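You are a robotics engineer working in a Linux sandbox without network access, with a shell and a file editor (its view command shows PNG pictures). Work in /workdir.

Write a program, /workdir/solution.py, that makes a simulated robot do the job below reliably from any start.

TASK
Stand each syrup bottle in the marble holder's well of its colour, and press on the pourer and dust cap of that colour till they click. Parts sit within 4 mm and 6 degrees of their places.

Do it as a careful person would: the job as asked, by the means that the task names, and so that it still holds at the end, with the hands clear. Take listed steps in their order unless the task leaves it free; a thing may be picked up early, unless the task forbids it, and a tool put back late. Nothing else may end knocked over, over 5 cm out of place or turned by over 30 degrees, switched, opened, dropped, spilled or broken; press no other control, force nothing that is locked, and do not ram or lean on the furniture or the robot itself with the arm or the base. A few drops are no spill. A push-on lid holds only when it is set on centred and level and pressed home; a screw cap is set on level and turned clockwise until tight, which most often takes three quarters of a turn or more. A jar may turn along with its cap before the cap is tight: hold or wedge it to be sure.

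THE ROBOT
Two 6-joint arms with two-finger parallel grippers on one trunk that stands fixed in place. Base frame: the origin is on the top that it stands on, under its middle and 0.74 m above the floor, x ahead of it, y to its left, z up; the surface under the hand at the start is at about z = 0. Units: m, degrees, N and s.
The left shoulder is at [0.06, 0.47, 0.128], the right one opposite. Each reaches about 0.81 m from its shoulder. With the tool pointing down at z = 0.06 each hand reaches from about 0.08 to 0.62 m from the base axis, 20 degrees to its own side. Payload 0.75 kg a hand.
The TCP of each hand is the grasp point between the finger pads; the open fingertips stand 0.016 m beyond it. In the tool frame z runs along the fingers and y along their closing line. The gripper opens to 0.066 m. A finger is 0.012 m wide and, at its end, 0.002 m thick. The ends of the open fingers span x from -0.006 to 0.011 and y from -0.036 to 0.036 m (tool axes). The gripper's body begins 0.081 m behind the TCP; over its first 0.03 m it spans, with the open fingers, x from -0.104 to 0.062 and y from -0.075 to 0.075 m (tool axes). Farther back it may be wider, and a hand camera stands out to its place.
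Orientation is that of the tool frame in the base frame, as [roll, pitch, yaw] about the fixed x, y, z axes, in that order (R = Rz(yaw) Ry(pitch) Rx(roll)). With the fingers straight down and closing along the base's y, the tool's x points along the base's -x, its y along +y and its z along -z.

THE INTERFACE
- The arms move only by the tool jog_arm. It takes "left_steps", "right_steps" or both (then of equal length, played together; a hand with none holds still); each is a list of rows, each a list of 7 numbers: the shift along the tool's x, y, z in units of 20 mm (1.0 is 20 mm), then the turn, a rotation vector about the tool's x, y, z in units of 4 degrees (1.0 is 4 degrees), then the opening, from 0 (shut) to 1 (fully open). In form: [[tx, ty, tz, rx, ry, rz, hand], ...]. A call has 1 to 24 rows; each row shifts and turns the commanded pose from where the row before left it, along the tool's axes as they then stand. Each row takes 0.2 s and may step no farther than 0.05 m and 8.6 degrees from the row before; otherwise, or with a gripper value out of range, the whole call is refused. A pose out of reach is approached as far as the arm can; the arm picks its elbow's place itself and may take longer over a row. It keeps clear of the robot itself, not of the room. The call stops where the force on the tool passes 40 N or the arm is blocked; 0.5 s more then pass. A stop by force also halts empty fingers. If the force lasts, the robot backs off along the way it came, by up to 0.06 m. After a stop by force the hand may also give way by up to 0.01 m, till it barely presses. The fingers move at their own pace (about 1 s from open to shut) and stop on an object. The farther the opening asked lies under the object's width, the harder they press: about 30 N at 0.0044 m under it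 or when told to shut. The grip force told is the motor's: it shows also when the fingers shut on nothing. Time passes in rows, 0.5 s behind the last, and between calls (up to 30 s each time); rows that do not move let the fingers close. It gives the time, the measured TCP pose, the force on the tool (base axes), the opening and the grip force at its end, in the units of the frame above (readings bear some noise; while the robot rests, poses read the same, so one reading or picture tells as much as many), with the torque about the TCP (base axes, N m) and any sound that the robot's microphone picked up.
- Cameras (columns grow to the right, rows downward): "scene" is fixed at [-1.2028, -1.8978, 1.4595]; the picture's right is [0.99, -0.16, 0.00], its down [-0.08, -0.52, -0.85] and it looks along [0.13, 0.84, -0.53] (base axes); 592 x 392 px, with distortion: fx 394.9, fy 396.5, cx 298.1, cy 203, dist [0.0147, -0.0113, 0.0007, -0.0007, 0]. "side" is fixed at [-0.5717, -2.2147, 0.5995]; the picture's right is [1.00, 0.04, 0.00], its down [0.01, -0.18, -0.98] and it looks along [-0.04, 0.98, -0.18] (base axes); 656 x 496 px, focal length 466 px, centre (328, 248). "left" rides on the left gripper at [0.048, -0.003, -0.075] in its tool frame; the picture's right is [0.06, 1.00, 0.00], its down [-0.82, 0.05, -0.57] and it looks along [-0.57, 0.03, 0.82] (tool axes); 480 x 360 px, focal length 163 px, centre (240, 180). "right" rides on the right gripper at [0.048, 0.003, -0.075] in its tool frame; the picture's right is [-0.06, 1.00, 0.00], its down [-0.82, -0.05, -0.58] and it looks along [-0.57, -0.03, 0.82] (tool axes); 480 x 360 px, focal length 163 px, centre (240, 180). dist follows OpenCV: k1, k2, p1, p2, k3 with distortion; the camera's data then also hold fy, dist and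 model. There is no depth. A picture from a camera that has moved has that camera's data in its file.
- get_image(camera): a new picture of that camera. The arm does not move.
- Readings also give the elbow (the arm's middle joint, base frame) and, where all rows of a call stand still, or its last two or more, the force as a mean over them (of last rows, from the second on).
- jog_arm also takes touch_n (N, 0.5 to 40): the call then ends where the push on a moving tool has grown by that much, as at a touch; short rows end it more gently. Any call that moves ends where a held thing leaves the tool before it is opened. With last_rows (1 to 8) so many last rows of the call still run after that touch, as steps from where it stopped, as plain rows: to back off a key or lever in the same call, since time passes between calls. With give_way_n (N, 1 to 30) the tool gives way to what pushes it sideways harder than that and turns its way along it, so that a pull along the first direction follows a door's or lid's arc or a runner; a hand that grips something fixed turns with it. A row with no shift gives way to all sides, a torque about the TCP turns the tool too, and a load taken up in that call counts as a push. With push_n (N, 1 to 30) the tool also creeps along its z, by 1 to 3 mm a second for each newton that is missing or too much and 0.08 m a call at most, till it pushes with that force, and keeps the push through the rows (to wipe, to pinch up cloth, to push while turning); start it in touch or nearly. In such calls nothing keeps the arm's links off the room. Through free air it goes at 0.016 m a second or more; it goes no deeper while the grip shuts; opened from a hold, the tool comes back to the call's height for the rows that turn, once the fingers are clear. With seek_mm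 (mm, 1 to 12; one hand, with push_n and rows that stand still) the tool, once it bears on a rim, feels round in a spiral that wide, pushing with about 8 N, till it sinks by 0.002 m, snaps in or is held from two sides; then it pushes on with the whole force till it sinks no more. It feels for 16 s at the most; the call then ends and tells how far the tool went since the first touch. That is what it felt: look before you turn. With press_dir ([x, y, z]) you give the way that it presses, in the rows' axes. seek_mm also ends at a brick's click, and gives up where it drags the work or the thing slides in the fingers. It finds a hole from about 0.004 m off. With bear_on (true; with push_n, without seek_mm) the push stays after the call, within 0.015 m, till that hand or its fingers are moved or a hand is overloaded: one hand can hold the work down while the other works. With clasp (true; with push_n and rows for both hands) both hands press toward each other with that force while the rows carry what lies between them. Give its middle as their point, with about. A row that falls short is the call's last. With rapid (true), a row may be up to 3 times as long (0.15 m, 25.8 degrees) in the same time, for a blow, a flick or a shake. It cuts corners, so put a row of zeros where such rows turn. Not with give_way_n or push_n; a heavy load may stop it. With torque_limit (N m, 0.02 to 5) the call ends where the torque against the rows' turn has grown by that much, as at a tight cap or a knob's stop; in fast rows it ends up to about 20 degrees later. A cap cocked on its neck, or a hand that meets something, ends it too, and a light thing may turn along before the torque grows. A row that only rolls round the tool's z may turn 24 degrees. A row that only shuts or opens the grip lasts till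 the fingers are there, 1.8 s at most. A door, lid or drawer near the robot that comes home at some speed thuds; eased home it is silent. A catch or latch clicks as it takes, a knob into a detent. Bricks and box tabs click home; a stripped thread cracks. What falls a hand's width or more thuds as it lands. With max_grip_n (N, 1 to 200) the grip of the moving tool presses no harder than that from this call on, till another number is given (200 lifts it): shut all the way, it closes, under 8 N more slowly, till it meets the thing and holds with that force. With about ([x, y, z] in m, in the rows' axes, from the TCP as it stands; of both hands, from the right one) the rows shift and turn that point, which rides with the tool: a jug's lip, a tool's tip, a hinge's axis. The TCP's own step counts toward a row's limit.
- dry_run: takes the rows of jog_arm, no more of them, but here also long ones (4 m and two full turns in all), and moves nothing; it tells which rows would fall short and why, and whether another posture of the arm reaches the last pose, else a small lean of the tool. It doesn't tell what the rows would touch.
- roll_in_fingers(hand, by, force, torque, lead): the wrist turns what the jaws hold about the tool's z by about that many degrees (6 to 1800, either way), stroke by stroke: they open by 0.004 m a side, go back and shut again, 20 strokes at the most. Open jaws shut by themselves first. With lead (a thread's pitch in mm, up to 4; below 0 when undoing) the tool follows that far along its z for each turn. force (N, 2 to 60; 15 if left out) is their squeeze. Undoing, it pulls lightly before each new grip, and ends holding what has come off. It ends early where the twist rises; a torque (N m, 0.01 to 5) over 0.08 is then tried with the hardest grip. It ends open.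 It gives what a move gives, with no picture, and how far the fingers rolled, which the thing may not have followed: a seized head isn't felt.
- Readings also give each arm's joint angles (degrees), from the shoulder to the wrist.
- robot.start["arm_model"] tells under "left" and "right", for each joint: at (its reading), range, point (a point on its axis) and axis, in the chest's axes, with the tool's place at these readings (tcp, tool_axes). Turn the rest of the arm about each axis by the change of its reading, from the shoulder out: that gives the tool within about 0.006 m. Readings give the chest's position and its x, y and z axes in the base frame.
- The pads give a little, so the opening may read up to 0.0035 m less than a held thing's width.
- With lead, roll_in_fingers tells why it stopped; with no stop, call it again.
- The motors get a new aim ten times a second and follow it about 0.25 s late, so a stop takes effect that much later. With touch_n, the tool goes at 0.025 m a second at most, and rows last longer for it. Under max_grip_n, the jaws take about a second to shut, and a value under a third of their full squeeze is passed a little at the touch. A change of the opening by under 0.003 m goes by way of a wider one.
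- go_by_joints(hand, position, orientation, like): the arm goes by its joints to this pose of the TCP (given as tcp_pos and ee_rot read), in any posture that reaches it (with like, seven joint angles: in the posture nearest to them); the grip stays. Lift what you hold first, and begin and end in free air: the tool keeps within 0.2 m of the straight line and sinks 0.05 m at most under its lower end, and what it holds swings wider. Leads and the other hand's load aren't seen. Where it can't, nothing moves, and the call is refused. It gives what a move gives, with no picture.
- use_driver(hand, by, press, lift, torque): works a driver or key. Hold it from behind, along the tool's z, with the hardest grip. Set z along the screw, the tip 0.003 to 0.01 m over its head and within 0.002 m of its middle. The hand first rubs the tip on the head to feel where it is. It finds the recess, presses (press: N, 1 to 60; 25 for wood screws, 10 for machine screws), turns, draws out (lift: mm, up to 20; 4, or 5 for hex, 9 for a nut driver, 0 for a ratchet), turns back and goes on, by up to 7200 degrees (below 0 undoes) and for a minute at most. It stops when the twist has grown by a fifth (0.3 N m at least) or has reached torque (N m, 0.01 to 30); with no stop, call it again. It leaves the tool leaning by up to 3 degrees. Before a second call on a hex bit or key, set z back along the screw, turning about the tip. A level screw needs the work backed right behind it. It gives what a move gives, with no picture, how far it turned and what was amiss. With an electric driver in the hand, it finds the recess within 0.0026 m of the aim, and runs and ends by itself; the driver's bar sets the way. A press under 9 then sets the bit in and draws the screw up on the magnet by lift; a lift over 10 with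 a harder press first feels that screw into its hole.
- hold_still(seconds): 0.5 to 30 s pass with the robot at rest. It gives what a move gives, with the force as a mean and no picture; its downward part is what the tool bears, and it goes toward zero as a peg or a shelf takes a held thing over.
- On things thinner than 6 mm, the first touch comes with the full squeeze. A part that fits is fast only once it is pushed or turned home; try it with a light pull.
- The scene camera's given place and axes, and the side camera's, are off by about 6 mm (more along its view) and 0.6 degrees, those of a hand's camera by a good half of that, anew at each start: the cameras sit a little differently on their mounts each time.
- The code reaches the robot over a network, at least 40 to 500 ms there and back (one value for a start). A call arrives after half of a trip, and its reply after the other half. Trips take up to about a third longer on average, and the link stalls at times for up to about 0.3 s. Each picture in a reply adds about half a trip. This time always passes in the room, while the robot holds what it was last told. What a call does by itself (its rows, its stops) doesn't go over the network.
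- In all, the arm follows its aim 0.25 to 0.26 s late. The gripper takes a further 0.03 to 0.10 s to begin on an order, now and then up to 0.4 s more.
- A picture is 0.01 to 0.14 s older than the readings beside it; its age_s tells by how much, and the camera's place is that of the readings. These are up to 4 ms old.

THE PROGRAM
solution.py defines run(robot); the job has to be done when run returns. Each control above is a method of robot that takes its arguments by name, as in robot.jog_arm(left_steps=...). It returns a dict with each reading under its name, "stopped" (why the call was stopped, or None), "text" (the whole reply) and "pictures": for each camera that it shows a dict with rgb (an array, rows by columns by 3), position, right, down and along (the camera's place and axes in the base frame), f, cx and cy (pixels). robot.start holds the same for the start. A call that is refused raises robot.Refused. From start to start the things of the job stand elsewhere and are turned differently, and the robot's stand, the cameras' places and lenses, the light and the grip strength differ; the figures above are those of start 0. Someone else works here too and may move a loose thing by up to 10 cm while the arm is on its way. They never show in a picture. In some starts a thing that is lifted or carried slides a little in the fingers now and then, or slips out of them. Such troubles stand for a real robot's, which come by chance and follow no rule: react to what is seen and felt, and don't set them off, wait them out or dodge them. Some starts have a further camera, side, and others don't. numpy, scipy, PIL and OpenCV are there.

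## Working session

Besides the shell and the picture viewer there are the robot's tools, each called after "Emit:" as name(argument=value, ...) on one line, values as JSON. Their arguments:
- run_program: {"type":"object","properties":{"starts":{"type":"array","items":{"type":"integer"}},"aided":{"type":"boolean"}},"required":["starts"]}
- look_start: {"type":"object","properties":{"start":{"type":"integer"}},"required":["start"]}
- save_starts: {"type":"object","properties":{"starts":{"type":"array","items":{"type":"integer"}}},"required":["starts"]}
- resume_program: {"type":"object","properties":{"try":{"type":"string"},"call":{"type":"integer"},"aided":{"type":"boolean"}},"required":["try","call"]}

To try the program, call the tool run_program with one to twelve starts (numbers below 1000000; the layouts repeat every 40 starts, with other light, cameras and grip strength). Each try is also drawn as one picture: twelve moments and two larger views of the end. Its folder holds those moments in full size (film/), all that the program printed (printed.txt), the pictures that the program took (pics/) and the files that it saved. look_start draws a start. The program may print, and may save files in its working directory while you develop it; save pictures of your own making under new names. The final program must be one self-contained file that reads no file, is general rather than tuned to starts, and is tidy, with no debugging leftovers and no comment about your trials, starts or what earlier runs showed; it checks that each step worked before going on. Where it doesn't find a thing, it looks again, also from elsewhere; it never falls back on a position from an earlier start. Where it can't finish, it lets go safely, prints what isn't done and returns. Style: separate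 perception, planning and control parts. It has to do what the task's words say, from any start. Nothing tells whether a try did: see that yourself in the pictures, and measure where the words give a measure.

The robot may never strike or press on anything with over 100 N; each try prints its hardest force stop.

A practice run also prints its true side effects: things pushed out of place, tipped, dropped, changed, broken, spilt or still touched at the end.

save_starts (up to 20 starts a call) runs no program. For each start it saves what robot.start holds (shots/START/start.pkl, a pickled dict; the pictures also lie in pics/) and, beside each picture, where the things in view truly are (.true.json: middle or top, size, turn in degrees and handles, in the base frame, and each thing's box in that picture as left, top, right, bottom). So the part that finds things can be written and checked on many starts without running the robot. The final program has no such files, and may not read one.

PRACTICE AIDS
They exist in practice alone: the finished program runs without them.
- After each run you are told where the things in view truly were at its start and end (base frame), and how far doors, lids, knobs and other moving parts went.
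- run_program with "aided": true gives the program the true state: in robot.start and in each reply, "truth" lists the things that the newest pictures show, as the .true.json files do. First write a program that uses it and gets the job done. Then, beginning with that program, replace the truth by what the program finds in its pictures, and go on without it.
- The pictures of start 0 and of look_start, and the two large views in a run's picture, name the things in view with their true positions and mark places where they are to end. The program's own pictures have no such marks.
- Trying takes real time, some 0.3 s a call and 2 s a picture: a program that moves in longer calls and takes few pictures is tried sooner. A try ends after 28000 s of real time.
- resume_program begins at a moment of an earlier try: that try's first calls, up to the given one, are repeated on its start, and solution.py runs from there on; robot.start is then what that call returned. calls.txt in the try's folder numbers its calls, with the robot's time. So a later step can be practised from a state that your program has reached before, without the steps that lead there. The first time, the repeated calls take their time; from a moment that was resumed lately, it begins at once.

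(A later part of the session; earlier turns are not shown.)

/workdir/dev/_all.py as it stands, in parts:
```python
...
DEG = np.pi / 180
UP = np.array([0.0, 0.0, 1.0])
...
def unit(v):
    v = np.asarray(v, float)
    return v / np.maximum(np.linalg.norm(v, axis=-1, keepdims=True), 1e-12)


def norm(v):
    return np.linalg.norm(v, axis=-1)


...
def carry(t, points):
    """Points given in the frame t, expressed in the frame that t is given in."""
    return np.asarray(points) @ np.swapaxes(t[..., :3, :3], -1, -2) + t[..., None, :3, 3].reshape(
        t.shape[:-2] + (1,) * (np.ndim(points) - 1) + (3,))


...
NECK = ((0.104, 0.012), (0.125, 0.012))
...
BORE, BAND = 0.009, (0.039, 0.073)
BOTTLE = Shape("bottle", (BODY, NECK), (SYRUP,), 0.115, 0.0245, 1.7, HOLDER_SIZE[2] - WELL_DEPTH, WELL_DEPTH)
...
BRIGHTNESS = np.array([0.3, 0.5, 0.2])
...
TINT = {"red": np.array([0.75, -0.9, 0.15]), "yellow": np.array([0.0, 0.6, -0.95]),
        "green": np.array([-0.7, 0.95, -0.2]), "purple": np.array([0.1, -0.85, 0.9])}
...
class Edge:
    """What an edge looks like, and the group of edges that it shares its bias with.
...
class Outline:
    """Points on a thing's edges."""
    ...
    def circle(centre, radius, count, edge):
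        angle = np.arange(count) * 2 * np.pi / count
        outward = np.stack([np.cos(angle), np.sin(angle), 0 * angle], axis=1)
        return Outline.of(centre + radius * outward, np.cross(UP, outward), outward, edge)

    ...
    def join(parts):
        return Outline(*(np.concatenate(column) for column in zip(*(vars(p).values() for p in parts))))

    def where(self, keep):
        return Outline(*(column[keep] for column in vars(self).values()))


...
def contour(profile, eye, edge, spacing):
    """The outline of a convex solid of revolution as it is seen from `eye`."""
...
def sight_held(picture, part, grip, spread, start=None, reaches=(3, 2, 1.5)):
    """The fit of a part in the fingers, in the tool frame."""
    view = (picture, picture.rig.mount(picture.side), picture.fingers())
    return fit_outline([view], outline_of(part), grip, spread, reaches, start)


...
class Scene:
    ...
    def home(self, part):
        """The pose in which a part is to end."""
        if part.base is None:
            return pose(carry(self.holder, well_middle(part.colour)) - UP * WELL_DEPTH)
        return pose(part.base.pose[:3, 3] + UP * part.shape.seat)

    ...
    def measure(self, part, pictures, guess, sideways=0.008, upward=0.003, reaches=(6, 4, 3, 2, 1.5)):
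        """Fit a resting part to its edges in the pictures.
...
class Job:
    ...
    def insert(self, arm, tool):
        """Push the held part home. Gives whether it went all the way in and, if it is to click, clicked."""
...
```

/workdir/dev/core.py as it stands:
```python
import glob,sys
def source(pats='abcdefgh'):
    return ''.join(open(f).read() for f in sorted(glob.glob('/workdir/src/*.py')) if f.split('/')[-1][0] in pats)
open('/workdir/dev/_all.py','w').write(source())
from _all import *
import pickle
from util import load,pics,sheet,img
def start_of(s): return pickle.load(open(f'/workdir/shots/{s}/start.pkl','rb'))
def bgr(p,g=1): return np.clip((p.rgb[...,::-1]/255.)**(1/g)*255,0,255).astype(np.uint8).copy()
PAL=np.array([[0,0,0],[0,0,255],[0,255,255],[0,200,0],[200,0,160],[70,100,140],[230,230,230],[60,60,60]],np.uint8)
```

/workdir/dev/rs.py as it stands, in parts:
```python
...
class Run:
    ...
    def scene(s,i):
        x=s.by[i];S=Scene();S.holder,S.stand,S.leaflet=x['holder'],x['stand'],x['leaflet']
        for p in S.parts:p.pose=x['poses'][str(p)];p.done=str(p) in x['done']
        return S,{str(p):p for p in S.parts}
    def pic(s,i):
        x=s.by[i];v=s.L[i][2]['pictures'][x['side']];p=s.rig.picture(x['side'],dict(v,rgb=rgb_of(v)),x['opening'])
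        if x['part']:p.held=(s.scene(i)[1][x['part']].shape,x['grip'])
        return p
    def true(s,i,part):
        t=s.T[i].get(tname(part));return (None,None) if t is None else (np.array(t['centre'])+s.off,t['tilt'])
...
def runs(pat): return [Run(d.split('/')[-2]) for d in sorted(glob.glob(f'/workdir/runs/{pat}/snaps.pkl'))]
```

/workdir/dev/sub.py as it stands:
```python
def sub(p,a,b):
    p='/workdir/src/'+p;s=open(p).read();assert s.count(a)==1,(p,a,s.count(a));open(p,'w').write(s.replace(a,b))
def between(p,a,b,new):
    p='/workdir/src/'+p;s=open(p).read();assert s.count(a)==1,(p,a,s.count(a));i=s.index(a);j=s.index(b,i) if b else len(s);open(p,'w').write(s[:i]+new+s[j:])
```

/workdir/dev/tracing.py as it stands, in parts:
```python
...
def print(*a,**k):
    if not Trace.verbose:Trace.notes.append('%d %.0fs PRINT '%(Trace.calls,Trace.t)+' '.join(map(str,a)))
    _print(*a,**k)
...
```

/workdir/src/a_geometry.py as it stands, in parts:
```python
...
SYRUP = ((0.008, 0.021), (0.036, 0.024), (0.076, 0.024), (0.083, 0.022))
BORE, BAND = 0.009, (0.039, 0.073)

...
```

```bash
cd /workdir && cat src/g_job.py; cat dev/tracing.py
```

```text
# ======================================================================================
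# THE JOB
# ======================================================================================

# Postures that together show the whole table: see Planner.overlook.
SURVEY = ((5, 0.36, 0.28), (-30, 0.22, 0.28, -5), (40, 0.22, 0.28, -5), (105, 0.2, 0.28, -5),
          (70, 0.38, 0.28, 0, 20), (52, 0.47, 0.26, 10, -25), (28, 0.40, 0.28, 5, 10))
ATTEMPTS = 10  # how often a part is taken up at most
SEARCHES = 3   # how often in a row it is looked for in vain
SHUT = 0.0015  # fingers that are nearer together than this hold nothing


class Job:
    def __init__(self, robot):
        self.rig, self.scene = Rig(robot.start), Scene()
        self.arms = {side: Arm(robot, self.rig, side) for side in SIDES}
        self.planner = Planner(self.scene, self.rig)
        self.target = None  # the tool pose that the present step goes down to

    # ---- getting about ----

    def travel(self, arm, goal):
        """Take an arm to a posture by a clear route, with the other arm at rest."""
        self.rest(self.arms[other_side(arm.side)])
        self.steer(arm, goal)

    def rest(self, arm):
        if abs(arm.q - self.planner.rest[arm.side]).max() > 5 * DEG:
            self.steer(arm, self.planner.rest[arm.side])

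    def steer(self, arm, goal):
        reach = self.planner.reach(arm.side, max(arm.width, arm.opening), arm.held)
        legs = reach.route(arm.q, goal)
        if legs is None:
            legs = reach.detour(arm.q, goal)
        if legs is None:
            raise Mishap(f"the {arm.side} arm has no clear way")
        for leg in legs:
            arm.follow(leg)

    # ---- finding things ----

    def tour(self, arm, postures):
        """Pictures from those of the postures that the arm gets to."""
        pictures = []

        def visit(posture):
            self.travel(arm, posture)
            if arm.opening < FULL_OPENING:
                arm.set_fingers(FULL_OPENING)
            pictures.append(arm.look())

        for posture in postures:
            self.attempt(arm, visit, posture)
        return pictures

    def look_at(self, target, count, heights=(0.2, 0.27)):
        """Pictures of a spot from several sides, taken by the nearer arm."""
        side = min(SIDES, key=lambda side: norm(self.rig.arms[side].shoulder - target))
        return self.tour(self.arms[side], self.planner.viewpoints(side, target, count, heights=heights))

    def first_look(self):
        """Pictures of the whole table, taken from high enough to need no route."""
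        pictures = []

        def swing(arm, posture, look=False):
            arm.follow(np.linspace(arm.q, posture, 9))
            if look:
                pictures.append(arm.look())

        for arm in self.arms.values():
            self.attempt(arm, swing, arm, self.planner.rest[arm.side])
        for arm in self.arms.values():
            for view in SURVEY:
                self.attempt(arm, swing, arm, self.planner.overlook(arm.side, *view), True)
            self.attempt(arm, swing, arm, self.planner.rest[arm.side])
        return pictures

    def learn_holder(self, pictures, anew=True):
        """Take the holder's pose from the pictures that show it, and calibrate the arms on it."""
        fits = [(picture, fit) for picture in pictures if (fit := sight_holder(picture, self.scene.holder_mask))]
        if not fits:
            return
        at = max((fit for _, fit in fits), key=lambda fit: fit.matched).pose
        if anew or norm((at - self.rig.holder)[:2, 3]) > 0.03:
            self.rig.place_holder(at)
        for picture, fit in fits:
            self.rig.add(picture, fit)
        self.rig.solve()
        self.scene.place_holder(self.rig.holder)

    def get_bearings(self):
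        """Calibrate both arms on their fingers and on the holder, and find everything."""
        pictures = self.first_look()
        for side in SIDES:
            fingers = Picture.brightest([picture for picture in pictures if picture.side == side])
            if fit := sight_fingers(fingers):
                self.rig.add(fingers, fit, of_holder=False)
        self.rig.solve()
        self.learn_holder(pictures)
        self.scene.map_table(pictures)
        if self.scene.holder is None:
            pictures += self.survey(thorough=True)
            self.learn_holder(pictures)
        if self.scene.holder is None:
            raise Mishap("the holder is not to be seen")
        for arm in self.arms.values():
            seen = [picture.joints for picture in pictures if picture.side == arm.side][-3:]
            more = self.tour(arm, self.planner.viewpoints(arm.side, carry(self.scene.holder, UP * HOLDER_SIZE[2]), 6, seen))
            self.learn_holder(more, anew=False)
            pictures += more
        self.scene.map_table(pictures)
        self.scene.find(self.scene.parts, pictures)

    def survey(self, thorough=False):
        """Pictures of the whole table; if thorough, also from new places."""
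        pictures = []
        for side, way in zip(SIDES, (1, -1)):
            pictures += self.tour(self.arms[side], [self.planner.overlook(side, *view) for view in SURVEY])
            for x, y in ((0.15, 0.05), (0.4, 0.05), (0.45, 0.35), (0.35, 0.6), (0.22, 0.3)) if thorough else ():
                pictures += self.look_at(np.array([x, way * y, 0]), 2, (0.24, 0.3))
        return pictures

    def look_round(self, thorough=False):
        """Look over the whole table again and find what is missing or has moved."""
        pictures = self.survey(thorough)
        self.learn_holder(pictures)
        self.scene.map_table(pictures)
        self.scene.find([part for part in self.scene.parts
                         if not part.done and not self.scene.confirms(part, pictures)], pictures)

    def search(self, part):
        """Look for a part: first round the spot where it was last, then all over the table."""
        if part.last is not None and not part.searches:
            self.scene.find([part], self.look_at(part.last * [1, 1, 0], 3, (0.22, 0.28)))
        if part.pose is None:
            self.look_round(thorough=part.searches > 0)
        part.searches = part.searches + 1 if part.pose is None else 0

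    def inspect(self, parts, pictures):
        """Check that parts are home; one that shows up somewhere else instead is to be done again."""
        doubtful = [part for part in parts if not self.scene.shows_home(part, pictures)]
        if doubtful:
            pictures = self.look_at(doubtful[0].pose[:3, 3], 3, (0.24, 0.3))
            doubtful = [part for part in doubtful if not self.scene.shows_home(part, pictures)]
        if doubtful:
            pictures += self.survey()
            self.learn_holder(pictures)
            homes = [part.pose for part in doubtful]
            self.scene.find(doubtful, pictures)
            for part, home in zip(doubtful, homes):
                if part.pose is None:
                    print(f"The {part} went home but cannot be made out there.")
                    part.pose = home
                part.done = norm((part.pose - home)[:3, 3]) < 0.01

    # ---- taking a part ----

    def approach(self, arm, move):
        """Bring the open fingers round a part, looking at it on the way down."""
        part, pictures = move.part, []
        grip, planned = inverse(move.grasp) @ part.pose, part.pose
        self.target = move.grasp
        self.travel(arm, self.rig.joints(arm.side, lookout(move.grasp)))
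        arm.set_fingers(move.opening)
        for _ in range(4):
            pictures.insert(0, arm.look())
            part.pose = self.scene.recognise(part, pictures[0])
            if part.pose is None or norm((part.pose - planned)[:3, 3]) > 0.025 or part.pose[:3, 2] @ planned[:3, 2] < 0.94:
                self.target = None
                raise Mishap(f"the {part} is not as it was last seen")
            if len(pictures) > 1:
                fit = self.scene.measure(part, [pictures[0], pictures[-1]], part.pose, 0.004, 0.002)
                part.pose = fit.pose if fit.quality > 0.55 else part.pose
            part.pose = part.shape.at_rest(part.pose)
            grasp = aligned(move.grasp, grip, part.pose)
            if len(pictures) > 1 and norm((arm.tool - grasp)[:2, 3]) < 0.0015 or len(pictures) == 4:
                break
            arm.settle(shifted(grasp, HOVER * UP), 0.001)
        if arm.lower(grasp, 6.0) > 0.004:
            raise Mishap(f"the fingers do not get down to the {part}")

    def take(self, arm, move):
        part = move.part
        self.approach(arm, move)
        arm.set_fingers(0)
        if abs(arm.width - part.shape.width) > 0.003:
            arm.let_go(move.opening)
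            raise Mishap(f"the fingers did not shut on the {part} as they should")
        grip = inverse(arm.tool) @ part.pose
        arm.grip = sight_gripped(arm.look(), part, shifted(grip, -carry(grip, UP * part.shape.hold) * [0, 1, 0]))
        arm.part, part.pose = part, None
        arm.rise(0.025)
        self.watch(arm)

    def watch(self, arm):
        """A new picture, in which the part in the fingers is checked."""
        if arm.width < SHUT:
            raise Mishap(f"the {arm.part} has left the fingers")
        picture = arm.look()
        grip = follow_held(picture, arm.part, arm.grip)
        arm.grip = arm.grip if grip is None else grip
        picture.held = arm.held
        return picture

    # ---- putting it in its place ----

    def sight_home(self, part, pictures):
        """Where the pictures, newest first, show a part's place to be."""
        base = part.base
        if base is None:
            fit = self.scene.measure_holder(pictures)
            place = well_middle(part.colour) - UP * WELL_DEPTH
            if fit.quality > 0.5:
                return shifted(fit.pose, fit.pose[:3, :3] @ place)
        else:
            fit = self.scene.measure(base, pictures, base.pose, 0.003, 0.0015, (4, 3, 2, 1.5))
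            if fit.quality > 0.45:
                return pose(carry(fit.pose, UP * base.shape.height) + UP * (part.shape.seat - base.shape.height))
        self.learn_holder(pictures[:1])
        raise Mishap(f"the {base or 'holder'} is not where it was")

    def carry_to(self, arm, goal):
        """Bring the held part to the lookout over a goal or its home. Gives the tool's pose for setting it there."""
        tools, costs = self.planner.settings(arm.side, arm.part, inverse(rolled(arm.grip, [0, 1, 0]))[None], goal)
        if not np.isfinite(costs[0]):
            raise Mishap(f"the {arm.part} cannot be set there as it is held")
        self.target = tools[0]
        self.travel(arm, self.rig.joints(arm.side, lookout(tools[0])))
        return tools[0]

    def line_up(self, arm, tool, place, hover, tolerance):
        """Steady the held part over the pose that `place` gives for new pictures. Gives the tool's pose down there."""
        pictures = [self.watch(arm)]
        for _ in range(5):
            goal = place(pictures[:1] + pictures[1:][-1:])
            tool, at = aligned(tool, arm.grip, goal), arm.tool @ arm.grip
            if len(pictures) > 1 and norm((at - goal)[:2, 3]) < tolerance and norm((at - goal)[:3, 2]) < 2 * DEG:
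                break
            arm.settle(shifted(tool, hover * UP))
            pictures.insert(0, self.watch(arm))
        return aligned(tool, arm.grip, goal)

    def release(self, arm, at):
        """Let go of the held part, which rests at a pose. Gives a picture of it."""
        part = arm.part
        part.pose, part.last = at, at[:3, 3]
        arm.let_go(part.shape.width + FINGER_ROOM)
        arm.rise(0.06)
        return arm.look()

    def set_down(self, arm, goal):
        """Put the held part on the table."""
        part = arm.part
        tool = self.line_up(arm, self.carry_to(arm, goal), lambda pictures: goal, 0.02, 0.003)
        arm.lower(shifted(tool, -0.008 * UP), 3.0)
        part.pose = self.scene.recognise(part, self.release(arm, goal))

    def insert(self, arm, tool):
        """Push the held part home. Gives whether it went all the way in and, if it is to click, clicked."""
        shape = arm.part.shape
        arm.sounds.clear()
        left = arm.lower(tool, 4.0)
        if left > shape.travel - 0.004:
            left = arm.bear(tool, 6.0)
        for force in () if left > shape.travel - 0.004 else (4, 8, 12) if shape is BOTTLE else (6, 10, 14, 18, 22, 26):
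            if arm.clicked or left < -0.006:
                break
            left = arm.bear(tool, force)
            if shape is BOTTLE and left < 0.004:
                break
        return abs(left) < 0.006 and arm.width > SHUT if shape is BOTTLE else arm.clicked

    def put_home(self, arm):
        part = arm.part
        tool = self.carry_to(arm, None)
        ahead, aside = 0.002 * unit(tool[:3, :2].T * [1, 1, 0])
        for offset in (0 * ahead, 0 * ahead, ahead, -ahead, aside, -aside):
            tool = self.line_up(arm, tool, lambda pictures: shifted(self.sight_home(part, pictures), offset),
                                part.shape.travel + 0.012, 0.001)
            if self.insert(arm, tool):
                part.done = True
                return self.inspect([part], [self.release(arm, self.scene.home(part))])
            print(f"The {part} did not go in; lining it up again.")
            arm.rise(0.07)
        raise Mishap(f"the {part} does not go in")

    # ---- the whole ----

    def attempt(self, arm, step, *arguments):
        """Take one step. After a mishap, note what was tried and get the hand clear."""
        self.target = None
        try:
            return step(*arguments)
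        except Mishap as mishap:
            print(f"Trying another way: {mishap}.")
        if self.target is not None:
            self.planner.failures.append((arm.side, self.target))
        for _ in range(3):
            try:
                if not arm.part and arm.opening == 0 and arm.width > SHUT:
                    arm.let_go(arm.width + FINGER_ROOM)
                if arm.tool[2, 3] < 0.24:
                    arm.rise(0.06)
                elif arm.part:
                    arm.set_fingers(0)
                break
            except Mishap as mishap:
                print(f"While drawing back, {mishap}.")
        if arm.part and arm.width < SHUT:
            arm.part.last, arm.part = arm.tool[:3, 3], None

    def put_aside(self, arm):
        """Put the held part on any free spot."""
        part = arm.part
        for spot in self.planner.spots(part, part.last, arm.side, arm.side):
            for goal in [spot] + [part.shape.about(spot[:3, 3] + UP * part.shape.radius, attitude)
                                  for attitude in level_axis(np.arange(4) * np.pi / 2) if lies(arm.tool @ arm.grip)]:
                if arm.part:
                    self.attempt(arm, self.set_down, arm, goal)
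        if arm.part:
            arm.lower(shifted(arm.tool, -arm.tool[2, 3] * UP), 3.0)
            self.release(arm, arm.tool @ arm.grip)

    def carry_out(self, move):
        arm, part = self.arms[move.side], move.part
        part.attempts, part.last = part.attempts + 1, part.pose[:3, 3]
        self.attempt(arm, self.take, arm, move)
        for _ in range(2):
            if arm.part and move.goal is None:
                self.attempt(arm, self.put_home, arm)
            elif arm.part:
                self.attempt(arm, self.set_down, arm, move.goal)
        if arm.part:
            self.put_aside(arm)
            self.look_round()

    def next_move(self):
        """The easiest move among the parts whose turn it is, or None."""
        for shape in SHAPES:
            due = [part for part in self.scene.parts if part.shape is shape and not part.done
                   and (part.base is None or part.base.done) and part.attempts < ATTEMPTS]
            for part in due:
                while part.pose is None and part.searches < SEARCHES:
                    self.search(part)
            moves = [move for part in due if part.pose is not None and (move := self.planner.plan(part))]
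            if moves:
                return min(moves, key=lambda move: move.cost)
        return None

    def work(self):
        """Move parts till all are home and an inspection bears that out, or till nothing more can be done."""
        for _ in range(3):
            while move := self.next_move():
                self.carry_out(move)
            done = [part for part in self.scene.parts if part.done]
            self.inspect(done, self.look_at(carry(self.scene.holder, 0.1 * UP), 3, (0.25, 0.3)))
            if all(part.done for part in self.scene.parts):
                return
            self.look_round()

    def finish(self):
        """Leave both hands empty and clear, and tell how far the job got."""
        for arm in self.arms.values():
            if arm.part:
                self.attempt(arm, self.put_aside, arm)
            for _ in range(2):
                self.attempt(arm, self.rest, arm)
        left = [str(part) for part in self.scene.parts if not part.done]
        print(f"Not done: {', '.join(left)}." if left else "All parts are in their places.")


def run(robot):
    job = Job(robot)
    try:
        job.get_bearings()
        job.work()
    except Mishap as mishap:
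        print(f"Giving up: {mishap}.")
    finally:
        job.finish()


# ---------------- dev tracing (not part of the final program) ----------------
import sys,pickle,time,traceback,copy
NAME=dict(red='blood orange',yellow='lemon',green='mint',purple='blackcurrant')
def tname(p):return NAME[p.colour]+' syrup bottle' if p.shape is BOTTLE else str(p)
class Trace:
    log=[];snaps=[];truth={};job=None;calls=0;notes=[];t=0;verbose=False;cpu=0
def note(*a):
    s='%d %.0fs '%(Trace.calls,Trace.t)+' '.join(str(x) for x in a);Trace.notes.append(s)
    if Trace.verbose:print(s)
def mm(v,d=1):return '('+','.join('%.*f'%(d,x*1000) for x in np.ravel(v))+')'
def dg(v,d=1):return '('+','.join('%.*f'%(d,x/DEG) for x in np.ravel(v))+')'
class Tap:
    def __init__(s,robot):
        s.r=robot;s.start=robot.start;s.Refused=robot.Refused;s.keep('start',{},robot.start)
    def keep(s,name,kw,r):
        d=dict(r)
        if d.get('pictures'):d['pictures']={k:dict(v,rgb=cv2.imencode('.png',v['rgb'])[1].tobytes()) for k,v in d['pictures'].items() if k in SIDES}
        Trace.log.append((name,kw,d));Trace.t=r.get('t',Trace.t)
        for t in r.get('truth',[]):
            o=Trace.truth.get(t['name']);j=Trace.job
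            if o and j and norm(np.array(o['centre'])-t['centre'])>.006 and not any(a.part and tname(a.part)==t['name'] for a in j.arms.values()):
                note('TRUTH moved',t['name'],o['centre'],t['centre'],t['tilt'])
            Trace.truth[t['name']]=t
        if r.get('heard'):note('heard',r['heard'])
        if r.get('stopped'):note('STOPPED',r['stopped'])
    def __getattr__(s,name):
        def call(**kw):
            try:r=getattr(s.r,name)(**kw)
            except s.Refused as e:
                Trace.log.append((name,kw,{'refused':str(e)}));note('REFUSED',name,e);raise
            Trace.calls+=1;s.keep(name,kw,r);return r
        return call
def off():
    h=Trace.truth.get('marble bottle holder');j=Trace.job
    return np.r_[j.rig.holder[:2,3]-h['centre'][:2],0] if h and j.rig.holders else np.zeros(3)
def err(part,at):
    t=Trace.truth.get(tname(part))
    return '' if t is None or at is None else 'e'+mm(carry(at,UP*part.shape.height/2)-off()-t['centre'],0)
def rel(part):
    a=Trace.truth.get(tname(part))
    if not a:return ''
    if part.base is None:
        h=Trace.truth['marble bottle holder'];b=carry(pose(np.r_[h['centre'][:2],0],turn(2,h['yaw']*DEG)),well_middle(part.colour)-UP*WELL_DEPTH)
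    else:b=np.array(Trace.truth[tname(part.base)]['centre'])+UP*(part.shape.seat-part.base.shape.height/2)
    return 'TRUE'+mm(np.array(a['centre'])-UP*part.shape.height/2-b,0)+' tilt %s'%a['tilt']
def spy(owner,name,after=None,before=None):
    f=getattr(owner,name) if owner else globals()[name]
    def g(*a,**k):
        b=before(*a,**k) if before else None
        r=f(*a,**k)
        if after:after(r,b,*a,**k)
        return r
    setattr(owner,name,g) if owner else globals().__setitem__(name,g)
def fq(f):return 'None' if f is None else 'q%.2f/%d'%(f.quality,f.expected)
def gs(part,g):return 'hold'+mm(carry(g,UP*part.shape.hold))+' ax'+dg([np.arctan2(g[0,2],-g[2,2]),np.arcsin(g[1,2])])
_print=print
def print(*a,**k):
    if not Trace.verbose:Trace.notes.append('%d %.0fs PRINT '%(Trace.calls,Trace.t)+' '.join(map(str,a)))
    _print(*a,**k)
def pe(p):return '%s%s:%s%s'%(p.colour[0],p.shape.name[0],'NONE' if p.pose is None else err(p,p.pose),'L' if p.pose is not None and lies(p.pose) else '')
spy(Job,'get_bearings',lambda r,b,j:note('bearings',len(j.rig.sightings),'off',mm(off()),*map(pe,j.scene.parts)))
spy(Scene,'find',lambda r,b,s,parts,P:len(parts)<12 and note('FIND',len(P),*map(pe,parts)))
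spy(Scene,'shows_home',lambda r,b,s,part,P:r!=part.done and note('HOME?',part,len(P),r))
spy(Job,'learn_holder',lambda r,b,j,P,**k:note('holder from',len(j.rig.sightings)-b,'of',len(P),mm(off())),lambda j,P,**k:len(j.rig.sightings))
spy(Job,'take',before=lambda j,arm,m:note('== take',m.part,arm.side,'at',mm(m.grasp[:3,3],0),'slope %.0f cost %.0f'%(np.arccos(-m.grasp[2,2])/DEG,m.cost),'L'*int(lies(m.part.pose))))
spy(Job,'carry_to',lambda r,b,j,arm,goal:note('carried','final' if goal is None else 'relay'+'L'*int(lies(goal)),mm(r[:3,3],0),'slope %.0f'%(np.arccos(-r[2,2])/DEG),'q',dg(j.rig.joints(arm.side,r),0)))
spy(Scene,'recognise',lambda r,b,s,part,p:note(' recognise',part,None if r is None else err(part,r)+' lean %.0f'%(lean(r)/DEG)))
spy(Scene,'measure',lambda r,b,s,part,P,guess,*a,**k:(len(a)>1 and sys._getframe(2).f_code.co_name in('approach','sight_home')) and note(' measure',part,len(P),fq(r),'d'+mm((r.pose-guess)[:3,3]),err(part,r.pose)))
spy(Scene,'measure_holder',lambda r,b,s,P:note(' holder',len(P),fq(r),'d'+mm((r.pose-s.holder)[:3,3]),dg(difference(r.pose,s.holder)[3:])))
spy(None,'sight_gripped',lambda r,b,p,part,g:note(' gripped',gs(part,g),'->',gs(part,r),'w %.1f'%(p.opening*1000),err(part,p.tool@r)))
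spy(None,'follow_held',lambda r,b,p,part,g:note(' held',r is not None and gs(part,r),fq(r is not None and sight_held(p,part,r,[1e-5]*6,reaches=(1.5,)) or None),'w %.1f'%(p.opening*1000),err(part,None if r is None else p.tool@r)))
spy(Arm,'settle',lambda r,b,a,t,*x:note(' settled in',Trace.calls-b,mm((a.tool-t)[:3,3])),lambda *a:Trace.calls)
spy(Arm,'lower',lambda r,b,a,t,f:note(' lowered in',Trace.calls-b,mm((a.tool-t)[:3,3]),rel(a.part) if a.part else ''),lambda *a:Trace.calls)
spy(Arm,'bear',lambda r,b,a,t,f:note(' bear',f,mm((a.tool-t)[:3,3]),rel(a.part) if a.part else ''))
spy(Job,'insert',before=lambda j,a,t:note(' over',rel(a.part)))
spy(Job,'release',lambda r,b,j,a,at:note(' released',rel(b) if b.done else err(b,at)+tt(b)),lambda j,a,at:a.part)
def tt(part):
    t=Trace.truth.get(tname(part));return 'T%s'%t['tilt'] if t else ''
spy(Job,'watch',lambda r,b,j,a:Trace.notes.append(Trace.notes.pop()+' lean %.0f '%(lean(r.tool@a.grip)/DEG)+tt(a.part)))
def state(r,b,a):
    j=Trace.job;f=sys._getframe(2)
    Trace.snaps.append(dict(i=len(Trace.log)-1,side=a.side,opening=a.width,part=a.part and str(a.part),grip=a.grip,by=f.f_code.co_name,by2=f.f_back.f_code.co_name,
        about=str(f.f_locals.get('part')),poses={str(p):p.pose for p in j.scene.parts},done=[str(p) for p in j.scene.parts if p.done],errors={h:j.rig.errors[h].copy() for h in SIDES},holder=j.scene.holder,stand=j.scene.stand,leaflet=j.scene.leaflet,off=off()))
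spy(Arm,'look',state)
spy(Job,'__init__',lambda r,b,j,robot:setattr(Trace,'job',j))
INJECT=[]
def drop(a):
    a.opening=a.width+.006;a.send([a.aim]);a.opening=0;a.send([a.aim]);note('INJECTED drop')
def inject(where):
    def f(j,arm,*a):
        key=(where,arm.part.shape.name)
        if key in INJECT:
            INJECT.remove(key)
            if where=='carry_to':j.rig.holders[-1]+=[.03,.05,.05];j.scene.place_holder(j.rig.holder);note('INJECTED holder')
            else:drop(arm)
    return f
for w in('insert','carry_to','put_home'):spy(Job,w,before=inject(w))
_run=run
def run(robot):
    t0=time.process_time()
    try:_run(Tap(robot))
    except Exception:_print(traceback.format_exc()[-700:]);Trace.notes.append(traceback.format_exc())
    finally:
        pickle.dump(Trace.log,open('log.pkl','wb'));pickle.dump(Trace.snaps,open('snaps.pkl','wb'));open('notes.txt','w').write('\n'.join(Trace.notes)+'\n')
        Trace.notes=Trace.notes;_print('calls',Trace.calls,'t %.0f cpu %.0f'%(Trace.t,time.process_time()-t0))
```

```bash
cd /workdir && sed -n 100,140p src/b_vision.py; cat dev/sub.py dev/ctx.py dev/short.py dev/seatb.py dev/util.py
```

```text
        """A mask of what the fingers and the thing in them hide."""
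        mask = self.fingers()
        if self.held:
            shape, grip = self.held
            self.paint_shape(mask, shape, self.tool @ grip)
        return mask

    @cached_property
    def floats(self):
        return self.rgb.astype(np.float32)

    @cached_property
    def classes(self):
        """A byte for each pixel: see CLASS."""
        smooth = cv2.GaussianBlur(self.floats, (0, 0), 0.7) + 4
        a, b = np.log(smooth[..., 0] / smooth[..., 1]), np.log(smooth[..., 2] / smooth[..., 1])
        level = smooth.max(axis=2)
        wood = (level > 60) & (abs(a - WOOD_CHROMA[0]) < 0.14) & (abs(b - WOOD_CHROMA[1]) < 0.22)
        cast = (np.median(a[wood]), np.median(b[wood])) if wood.sum() > 3000 else WOOD_CHROMA
        a, b = a - cast[0], b - cast[1]
        bright = np.median(level[wood]) if wood.sum() > 3000 else 130.0
        off = 0.88 * a + 0.47 * b  # wood and all greys lie along a line; this is the distance from it
        grey = (abs(off) < 0.17) & (b > 0.17)
        out = np.zeros(level.shape, np.uint8)
        out[(abs(off) < 0.12) & (b < 0.17) & (b > -0.42)] = CLASS["wood"]
        out[grey & (level > 0.75 * bright)] = CLASS["white"]
        out[grey & (level <= 0.75 * bright) | (level < 0.3 * bright)] = CLASS["dark"]
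        clear = off * np.minimum(1, level / 45)
        out[(clear > 0.24) & (b < 0.42) & (a > 0.2)] = CLASS["red"]
        out[(clear > 0.17) & (b >= 0.42)] = CLASS["purple"]
        out[(clear < -0.2) & (a < -0.3)] = CLASS["green"]
        out[(level > 40) & (a >= -0.3) & ((off < -0.085) & (b < -0.08) | (b < -0.5) & (a < 0.3))] = CLASS["yellow"]
        return out

    def blobs(self, colour, least, hidden=0):
        """The pixels of each patch of a colour."""
        patches = cv2.morphologyEx(((self.classes == CLASS[colour]) & (hidden == 0)).astype(np.uint8),
                                   cv2.MORPH_CLOSE, np.ones((3, 3)))
        count, labels, stats, _ = cv2.connectedComponentsWithStats(patches)
        largest = sorted(range(1, count), key=lambda i: -stats[i, cv2.CC_STAT_AREA])[:12]
        return [np.argwhere(labels == i)[:, ::-1] for i in largest if stats[i, cv2.CC_STAT_AREA] >= least]
def sub(p,a,b):
    p='/workdir/src/'+p;s=open(p).read();assert s.count(a)==1,(p,a,s.count(a));open(p,'w').write(s.replace(a,b))
def between(p,a,b,new):
    p='/workdir/src/'+p;s=open(p).read();assert s.count(a)==1,(p,a,s.count(a));i=s.index(a);j=s.index(b,i) if b else len(s);open(p,'w').write(s[:i]+new+s[j:])
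import sys,re
run=sys.argv[1];b=int(sys.argv[2]) if len(sys.argv)>2 else 6;mx=int(sys.argv[3]) if len(sys.argv)>3 else 3
L=open(f'/workdir/runs/{run}/notes.txt').read().split('\n')
hits=[i for i,l in enumerate(L) if re.search('PRINT (?!All)|TRUTH moved|STOPPED',l)][:mx];last=-1
print('#####',run)
for i in hits:
    take=max([k for k in range(i) if '== take' in L[k]],default=0)
    if take>last and take<i-b:print(L[take])
    for k in range(max(last+1,i-b),i+1):print(re.sub(r' \d+s ',' ',L[k],count=1)[:175])
    last=i
import sys
from rs import *
R=Run(sys.argv[1]);L=R.L
for i in range(int(sys.argv[2]),int(sys.argv[3])):
    n,k,r=L[i]
    if n=='get_image':print(i,n,k);continue
    side='left' if 'left_steps' in k or k.get('hand')=='left' else 'right'
    if 'refused' in r:print(i,n,r);continue
    rows=k.get(side+'_steps',[])
    print(i,n,side,len(rows),'t%.1f'%r['t'],mm(r[side+'_tcp_pos'],0),np.round(r[side+'_joint angles']),'F',np.round(r[side+'_wrist_force']),'w%.1f'%(r[side+'_grip_width']*1000),r['stopped'],r.get('heard',''))
    if len(sys.argv)>4 and i==int(sys.argv[4]):print(r['text'])
import sys,_all
from rs import *
import _all
from seat import cases
thr=float(sys.argv[1]);mode=sys.argv[2];RAD=float(sys.argv[3]);BAND=eval(sys.argv[4])
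def bottle_outline(colour, eye):
    low, high = BAND
    label = contour(((low, RAD), (high, RAD)), eye, Edge(TINT[colour], 3), 0.002)
    parts = [label.where(abs(label.tangent[:, 2]) > 0.9)]
    for height, way in ((low, -1), (high, 1)):
        rim = Outline.circle(UP * height, RAD, 64, Edge(TINT[colour], 4) if 't' not in mode else Edge(HUE[colour],4,TINTED))
        parts.append(rim.where((rim.outward * unit(eye - rim.points)).sum(axis=1) > thr))
        parts[-1].outward[:] = way * UP
    if unit(eye - UP * BOTTLE.height)[2] > 0.4:
        parts += [Outline.circle(UP * BOTTLE.height, NECK[-1][1], 40, Edge(-BRIGHTNESS, 5)),
                  Outline.circle(UP * BOTTLE.height, BORE, 30, Edge(BRIGHTNESS, 6))]
    return Outline.join(parts)
_all.bottle_outline=bottle_outline
class J:
    def learn_holder(s,p):pass
E=[]
for pat in('014*','015*'):
  for R,i,S,part,pics,centre,true in cases(BOTTLE,pat):
    j=J();j.scene=S;goal=Job.sight_home(j,part,pics);p=pics[0]
    e=centre-goal[:3,3]-true;t=p.tool;a=unit(t[:3,0]*[1,1,0]);b=unit(t[:3,1]*[1,1,0])
    q=sight_held(p,part,p.held[1],[1e-5]*6,reaches=(1.5,))
    E.append([np.arccos(-t[2,2])/DEG,COLOURS.index(part.colour),e@a*1000,e@b*1000,e[2]*1000,lean(t@p.held[1])/DEG-R.true(i,part)[1],q.quality])
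E=np.array(E);print(thr,mode)
for nm,k in [('<5',E[:,0]<5),('10',(E[:,0]>5)&(E[:,0]<14)),('>14',E[:,0]>14)]:print(' ',nm,k.sum(),E[k,2:].mean(0),E[k,2:].std(0),abs(E[k,2]).max().round(1))
import pickle,numpy as np,cv2,glob
def load(run):
    return pickle.load(open(glob.glob(f'/workdir/runs/{run}*/log.pkl')[0],'rb'))
def pics(L): return [d for d in L if d.get('pictures') and d['tag']!='start']
def img(d): return cv2.cvtColor(list(d['pictures'].values())[0]['rgb'],cv2.COLOR_RGB2BGR)
def sheet(ims,cols,path='/workdir/dev/v.png',scale=1):
    ims=[cv2.resize(i,None,fx=scale,fy=scale,interpolation=cv2.INTER_CUBIC if scale>1 else cv2.INTER_AREA) if scale!=1 else i for i in ims]
    h=max(i.shape[0] for i in ims);w=max(i.shape[1] for i in ims)
    ims=[cv2.copyMakeBorder(i,0,h-i.shape[0],0,w-i.shape[1],0) for i in ims]
    while len(ims)%cols: ims.append(np.zeros_like(ims[0]))
    cv2.imwrite(path,np.vstack([np.hstack(ims[i:i+cols]) for i in range(0,len(ims),cols)]))
from scipy.spatial.transform import Rotation as Rot
np.set_printoptions(precision=2,suppress=True,linewidth=160)
def camof(d):
    c=list(d['pictures'].values())[0]
    U,_,V=np.linalg.svd(np.array([c['right'],c['down'],c['along']]).T)
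    return np.array(c['position']),U@V,c['f']
def proj(cam,X):
    p,R,f=cam; Y=(np.asarray(X)-p)@R
    return np.stack([Y[...,0]/Y[...,2]*f+239.5,Y[...,1]/Y[...,2]*f+179.5],-1)
```

```bash
cd /workdir && cat dev/rs.py dev/seat.py dev/rec.py dev/home.py dev/held2.py; cat dev/_all.py | head -5
```

```text
from lg import *
NAME=dict(red='blood orange',yellow='lemon',green='mint',purple='blackcurrant')
def tname(p):return NAME[p.colour]+' syrup bottle' if p.shape is BOTTLE else str(p)
def mm(v,d=1):return '('+','.join('%.*f'%(d,x*1000) for x in np.ravel(v))+')'
def dg(v,d=1):return '('+','.join('%.*f'%(d,x/DEG) for x in np.ravel(v))+')'
class Run:
    def __init__(s,name):
        s.name=name;s.L=getlog(name);s.S=pickle.load(open(f'/workdir/runs/{name}/snaps.pkl','rb'));s.rig=Rig(Replay(s.L).start);s.rig.errors=s.S[-1]['errors'];s.off=s.S[-1]['off']
        s.by={x['i']:x for x in s.S};s.T=[];T={}
        for n,k,r in s.L:
            T=dict(T);T.update({t['name']:t for t in r.get('truth',[])});s.T.append(T)
    def scene(s,i):
        x=s.by[i];S=Scene();S.holder,S.stand,S.leaflet=x['holder'],x['stand'],x['leaflet']
        for p in S.parts:p.pose=x['poses'][str(p)];p.done=str(p) in x['done']
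        return S,{str(p):p for p in S.parts}
    def pic(s,i):
        x=s.by[i];v=s.L[i][2]['pictures'][x['side']];p=s.rig.picture(x['side'],dict(v,rgb=rgb_of(v)),x['opening'])
        if x['part']:p.held=(s.scene(i)[1][x['part']].shape,x['grip'])
        return p
    def true(s,i,part):
        t=s.T[i].get(tname(part));return (None,None) if t is None else (np.array(t['centre'])+s.off,t['tilt'])
    def fresh(s,i,part): return any(t['name']==tname(part) for t in s.L[i][2].get('truth',[]))
    def episodes(s):
        out=[]
        for x in s.S:
            if x['by']=='take':out.append([x])
            elif x['by']=='watch':out[-1].append(x)
        return out
def runs(pat): return [Run(d.split('/')[-2]) for d in sorted(glob.glob(f'/workdir/runs/{pat}/snaps.pkl'))]
from rs import *
import sys
def cases(shape,pat='014*'):
  for R in runs(pat):
    for ep in R.episodes():
        S,P=R.scene(ep[0]['i']);part=P[ep[0]['about']];at=ep[0]['poses'][str(part)];sh=part.shape
        if sh is not shape or len(ep)<4 or ep[1]['opening']<.005:continue
        p0=R.pic(ep[0]['i']);g=inverse(p0.tool)@at;g=shifted(g,-carry(g,UP*sh.hold)*[0,1,0]);g=sight_gripped(p0,part,g);pics=[]
        for x in ep[1:4]:
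            p=R.pic(x['i']);r=follow_held(p,part,g);g=g if r is None else r;p.held=(sh,g);pics.append((x['i'],p,g))
        i,p,g=pics[2];S,P=R.scene(i);part=P[str(part)]
        c,t=R.true(i,part)
        if part.base is None:
            h=R.T[i]['marble bottle holder'];b=carry(pose(np.r_[h['centre'][:2],0],turn(2,h['yaw']*DEG)),well_middle(part.colour)-UP*WELL_DEPTH)+R.off
        else:b=R.true(i,part.base)[0]+UP*(sh.seat-part.base.shape.height/2)
        if norm((c-b)[:2])>.02:continue
        yield R,i,S,part,[p,pics[1][1]],carry(p.tool@g,UP*sh.height/2),c-b
if __name__=='__main__':
  class J:pass
  for shape in eval(sys.argv[1]):
    E=[]
    for R,i,S,part,pics,centre,true in cases(shape):
        j=J();j.scene=S
        try:goal=Job.sight_home(j,part,pics)
        except Mishap as m:print(R.name,i,m);continue
        e=centre-goal[:3,3]-true;t=pics[0].tool;a=unit(t[:3,0]*[1,1,0]);b=unit(t[:3,1]*[1,1,0]);e=np.array([e@a,e@b,e[2]]);E.append(e*1000)
        if norm(e[:2])>.0016 or abs(e[2])>.003:print(R.name,i,part,mm(e),'slope %.0f'%(np.arccos(-t[2,2])/DEG),mm(goal[:3,3]-S.home(part)[:3,3]))
    print(shape.name,len(E),'mean',np.mean(E,0),'sd',np.std(E,0))
from rs import *
import sys,collections
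by=sys.argv[1];C=collections.Counter();Q=collections.defaultdict(list)
for R in runs('014*'):
    for x in R.S:
        if x['by']!=by:continue
        i=x['i'];S,P=R.scene(i);part=P[x['about']]
        if part.pose is None:continue
        p=R.pic(i);f=S.recognise(part,p);c,t=R.true(i,part);C[part.shape.name,f is not None]+=1
        e=carry((f.pose if f else part.pose),UP*part.shape.height/2)-c
        if f:Q[part.shape.name].append(f.quality)
        if f is None or norm(e)>.009 or (lean(part.pose)>.5):
            m=S.measure(part,[p],part.pose);v=S.colour_view(p,part)
            print(R.name[4:],i,part,'FOUND' if f else 'none',mm(e,0),'lean %.0f T%s'%(lean(part.pose)/DEG,t),'q%.2f/%d'%(m.quality,m.expected),np.round(likeness(*v,part,m.pose,.001),2))
print(C)
for k,v in Q.items():print(k,np.percentile(v,[0,5,50]))
from rs import *
import collections
Q=collections.defaultdict(list)
for R in runs('014*'):
    for x in R.S[::1]:
        if x['by']=='put_home':
            i=x['i'];S,P=R.scene(i);part=P[x['about']];p=R.pic(i)
            f=S.measure(part,[p],S.home(part),.004,.002);Q[part.shape.name,'there'].append((f.quality,f.expected))
            if part.shape is not CAP:
                nx=[q for q in S.parts if q.base is part][0];f=S.measure(nx,[p],S.home(nx),.004,.002);Q[nx.shape.name,'absent'].append((f.quality,f.expected))
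        if x['by']=='tour' and x['by2']=='get_bearings' and x['i']%3==0:
            i=x['i'];S,P=R.scene(i);p=R.pic(i)
            for part in S.parts[::3]:
                f=S.measure(part,[p],S.home(part),.004,.002)
                if f.expected>25:Q['bottle','absent'].append((f.quality,f.expected))
for k,v in sorted(Q.items()):print(k,len(v),np.percentile(v,[0,5,50,95,100],axis=0).T.ravel())
from rs import *
import time
for R in runs('014*')+runs('013*'):
  for ep in R.episodes():
    part=R.scene(ep[0]['i'])[1][ep[0]['about']];at=ep[0]['poses'][str(part)];sh=part.shape
    if len(ep)<2 or ep[1]['opening']<.005:continue
    p0=R.pic(ep[0]['i']);g=inverse(p0.tool)@at;g=shifted(g,-carry(g,UP*sh.hold)*[0,1,0]);g=g0=sight_gripped(p0,part,g);o=[];flag=False
    for x in ep[1:]:
        p=R.pic(x['i']);r=follow_held(p,part,g)
        if r is None:o.append('None w%.0f'%(x['opening']*1000));flag=True;continue
        g=r;q=sight_held(p,part,g,[1e-5]*6,reaches=(1.5,));d=carry(g,UP*sh.hold)-carry(g0,UP*sh.hold);t=R.true(x['i'],part)[1]
        l=lean(p.tool@g)/DEG
        o.append('%s q%.2f l%.0f/%s'%(mm(d[::2],0),q.quality,l,t))
        flag|=q.quality<.6 or norm(d)>.002 or abs(l-t)>4
    if flag:print(R.name,ep[0]['i'],part,' | '.join(o[:7]))
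"""Stand four syrup bottles in their wells, then press on their pourers and dust caps.

The file has five parts: geometry, perception, planning, control and the job itself.
Lengths are in metres, angles in radians, and poses are 4 x 4 matrices.
"""
```

```bash
cd /workdir && cat dev/lg.py | head -30 && cat > dev/bq.py <<'E'
from rs import *
import _all,sys,collections
thr=sys.argv[1];RAD=float(sys.argv[2])
def bottle_outline(colour, eye):
    low, high = BAND
    label = contour(((low, RAD), (high, RAD)), eye, Edge(TINT[colour], 3), 0.002)
    parts = [label.where(abs(label.tangent[:, 2]) > 0.9)]
    d=norm(eye-BOTTLE.heart)
    for height, way in ((low, -1), (high, 1)):
        rim = Outline.circle(UP * height, RAD, 64, Edge(TINT[colour], 4))
        parts.append(rim.where((rim.outward * unit(eye - rim.points)).sum(axis=1) > eval(thr)))
        parts[-1].outward[:] = way * UP
    if unit(eye - UP * BOTTLE.height)[2] > 0.4:
        parts += [Outline.circle(UP * BOTTLE.height, NECK[-1][1], 40, Edge(-BRIGHTNESS, 5)),
                  Outline.circle(UP * BOTTLE.height, BORE, 30, Edge(BRIGHTNESS, 6))]
    return Outline.join(parts)
_all.bottle_outline=bottle_outline
Q=collections.defaultdict(list)
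for R in runs('015*'):
    for x in R.S:
        i=x['i']
        if x['by']=='approach' and 'bottle' in x['about']:
            S,P=R.scene(i);part=P[x['about']];c,t=R.true(i,part)
            if part.pose is None or norm(carry(part.pose,UP*.0625)-c)>.01:continue
            f=S.measure(part,[R.pic(i)],part.pose);Q['approach'].append((f.quality,norm((carry(f.pose,UP*.0625)-c)[:2])*1000))
        if x['by']=='release' and 'bottle' in x['about'] and x['about'] in x['done']:
            S,P=R.scene(i);part=P[x['about']];c,t=R.true(i,part)
            f=S.measure(part,[R.pic(i)],S.home(part),.003,.002);Q['release'].append((f.quality,norm((carry(f.pose,UP*.0625)-c)[:2])*1000))
        if x['by']=='watch' and x['part'] and 'bottle' in x['part']:
            S,P=R.scene(i);part=P[x['part']];p=R.pic(i)
            f=sight_held(p,part,x['grip'],[.001]*3+[2*DEG]*3);Q['held'].append((f.quality,0))
        if x['by']=='watch' and x['part'] and 'pourer' in x['part']:
            S,P=R.scene(i);part=P[x['part']].base;p=R.pic(i)
            if norm((p.tool-part.pose)[:2,3])>.05:continue
            c,t=R.true(i,part)
            f=S.measure(part,[p],part.pose,.003,.0015,(4,3,2,1.5));Q['seat'].append((f.quality,norm((carry(f.pose,UP*.0625)-c)[:2])*1000))
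    for x in R.S[-3:]:
        i=x['i'];S,P=R.scene(i);p=R.pic(i)
        for part in S.parts[::3]:
            f=S.measure(part,[p],S.home(part),.003,.002);c,t=R.true(i,part);Q['final'].append((f.quality,norm((carry(f.pose,UP*.0625)-c)[:2])*1000))
print(thr,RAD)
for k,v in Q.items():print(' ',k,len(v),np.percentile(v,[0,5,50,95,100],axis=0).T.ravel())
E
cd dev; export OMP_NUM_THREADS=1; (python bq.py 0.35 0.024; python bq.py 0.08 0.0246) > /tmp/a.txt & (python bq.py "0.7*d" 0.0246;python bq.py "max(0.08,1.5*d-0.13)" 0.0246) > /tmp/b.txt; wait; cat /tmp/a.txt /tmp/b.txt
```

```text
from core import *
def getlog(run):
    L=pickle.load(open(glob.glob(f'/workdir/runs/{run}/log.pkl')[0],'rb'))
    return L
def rgb_of(v): return cv2.imdecode(np.frombuffer(v['rgb'],np.uint8),1) if isinstance(v['rgb'],bytes) else v['rgb']
def show(L,idx,crop=(20,300,100,380),scale=1.3,cols=4,g=1.3):
    out=[]
    for i in idx:
        v=list(L[i][2]['pictures'].values())[0];a=np.clip((rgb_of(v)[...,::-1]/255.)**(1/g)*255,0,255).astype(np.uint8)[crop[0]:crop[1],crop[2]:crop[3]].copy()
        cv2.putText(a,str(i),(3,14),0,.5,(255,255,255));out.append(a)
    sheet(out,cols,scale=scale)
class Replay:
    class Refused(Exception):pass
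    class End(BaseException):pass
    def __init__(s,L,stop=10**9):
        s.L=L;s.i=0;s.stop=stop;s.start=s.get(0)
    def get(s,i):
        d=dict(s.L[i][2])
        if d.get('pictures'):d['pictures']={k:dict(v,rgb=rgb_of(v)) for k,v in d['pictures'].items()}
        return d
    def __getattr__(s,name):
        def call(**kw):
            s.i+=1
            if s.i>=min(len(s.L),s.stop) or s.L[s.i][0]!=name:raise s.End(s.i,name)
            if 'refused' in s.L[s.i][2]:raise s.Refused(s.L[s.i][2]['refused'])
            return s.get(s.i)
        return call
0.35 0.024
  approach 78 [0.77 0.83 0.89 0.95 0.97 0.09 0.4  2.15 8.42 9.56]
  held 310 [0.35 0.71 0.83 0.94 1.   0.   0.   0.   0.   0.  ]
  release 32 [0.69 0.79 0.87 0.91 0.95 0.11 0.38 1.08 1.97 2.56]
  seat 68 [0.59 0.71 0.87 0.95 0.97 0.22 0.33 1.07 2.28 2.55]
  final 96 [0.   0.   0.68 1.   1.   0.41 0.61 1.9  5.08 7.55]
0.08 0.0246
  approach 78 [0.72 0.75 0.85 0.93 0.97 0.21 0.49 2.   8.27 9.51]
  held 310 [0.3  0.49 0.63 0.85 0.94 0.   0.   0.   0.   0.  ]
  release 32 [0.66 0.7  0.8  0.92 0.93 0.15 0.49 1.03 2.07 2.52]
  seat 68 [0.5  0.65 0.81 0.94 0.99 0.17 0.28 0.86 1.88 3.44]
  final 96 [0.   0.   0.62 0.82 1.   0.04 0.25 1.53 3.9  5.02]
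0.7*d 0.0246
  approach 78 [0.75 0.8  0.88 0.95 0.97 0.15 0.35 1.92 8.28 9.58]
  held 310 [0.29 0.5  0.68 0.86 0.94 0.   0.   0.   0.   0.  ]
  release 32 [0.69 0.73 0.84 0.92 0.94 0.15 0.39 1.01 2.03 2.47]
  seat 68 [0.5  0.69 0.85 0.94 0.99 0.22 0.33 0.89 1.95 3.44]
  final 96 [0.   0.   0.69 1.   1.   0.04 0.24 1.7  4.5  8.4 ]
max(0.08,1.5*d-0.13) 0.0246
  approach 78 [0.78 0.8  0.88 0.95 0.97 0.2  0.33 1.88 8.28 9.58]
  held 310 [0.31 0.5  0.67 0.86 0.94 0.   0.   0.   0.   0.  ]
  release 32 [0.71 0.78 0.85 0.92 0.93 0.26 0.36 1.03 1.81 2.03]
  seat 68 [0.5  0.69 0.85 0.95 0.99 0.23 0.33 0.9  1.93 3.44]
  final 96 [0.   0.   0.71 1.   1.   0.04 0.27 1.84 4.49 8.4 ]
```

```bash
cd /workdir && python - <<'E'
import sys;sys.path.insert(0,'dev')
from sub import *
between('c_parts.py','def bottle_outline','    if unit(eye - UP * BOTTLE.height)','''def bottle_outline(colour, eye):
    """The sides and the border lines of the label, and the mouth, which shows dark from above."""
    low, high = BAND
    label = contour(((low, BAND_RADIUS), (high, BAND_RADIUS)), eye, Edge(TINT[colour], 3), 0.002)
    parts = [label.where(abs(label.tangent[:, 2]) > 0.9)]
    grazing = max(0.08, 1.5 * norm(eye - BOTTLE.heart) - 0.13)  # from afar, a slanting border blurs away
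    for height, way in ((low, -1), (high, 1)):
        rim = Outline.circle(UP * height, BAND_RADIUS, 64, Edge(TINT[colour], 4))
        parts.append(rim.where((rim.outward * unit(eye - rim.points)).sum(axis=1) > grazing))
        parts[-1].outward[:] = way * UP
''')
sub('a_geometry.py','BORE, BAND = 0.009, (0.039, 0.073)','BORE, BAND, BAND_RADIUS = 0.009, (0.039, 0.073), 0.0246')
E
cat dev/core.py dev/ovl.py
```

```text
import glob,sys
def source(pats='abcdefgh'):
    return ''.join(open(f).read() for f in sorted(glob.glob('/workdir/src/*.py')) if f.split('/')[-1][0] in pats)
open('/workdir/dev/_all.py','w').write(source())
from _all import *
import pickle
from util import load,pics,sheet,img
def start_of(s): return pickle.load(open(f'/workdir/shots/{s}/start.pkl','rb'))
def bgr(p,g=1): return np.clip((p.rgb[...,::-1]/255.)**(1/g)*255,0,255).astype(np.uint8).copy()
PAL=np.array([[0,0,0],[0,0,255],[0,255,255],[0,200,0],[200,0,160],[70,100,140],[230,230,230],[60,60,60]],np.uint8)
from core import *
def overlay(view,part,at,size=150,zoom=2.4,label=''):
    p,cam,hid=view;rel=inverse(cam)@at;o=outline_of(part)(inverse(rel)[:3,3]);seen=carry(rel,o.points);px=p.pixels(seen)
    c=p.pixels(carry(rel,UP*part.shape.height*.55));h=size/2
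    M=np.array([[zoom,0,-(c[0]-h*.75)*zoom],[0,zoom,-(c[1]-h)*zoom]]);a=cv2.warpAffine(bgr(p,1.5),M,(int(size*zoom*.75),int(size*zoom)),flags=cv2.INTER_CUBIC)
    vis=p.sample(cv2.dilate(hid,np.ones((5,5))),px,1)==0
    pl=np.cross(seen,o.tangent@rel[:3,:3].T);pl*=np.sign((pl*(o.outward@rel[:3,:3].T)).sum(1))[:,None];n=unit(pl[:,:2])
    m,ok=find_edges(p,px,n,o,1.5)
    for q,v,k,e in zip(px@M[:,:2].T+M[:,2],vis,ok,m):
        if v:cv2.circle(a,tuple((q*16).astype(int)),14,(0,255,255) if k and abs(e)<.7 else (255,0,255),-1,cv2.LINE_AA,4)
    cv2.putText(a,label,(3,14),0,.45,(255,255,255));g=vis&ok
    return a,o.where(g),(m*seen[:,2]/p.focal*1000)[g]
```

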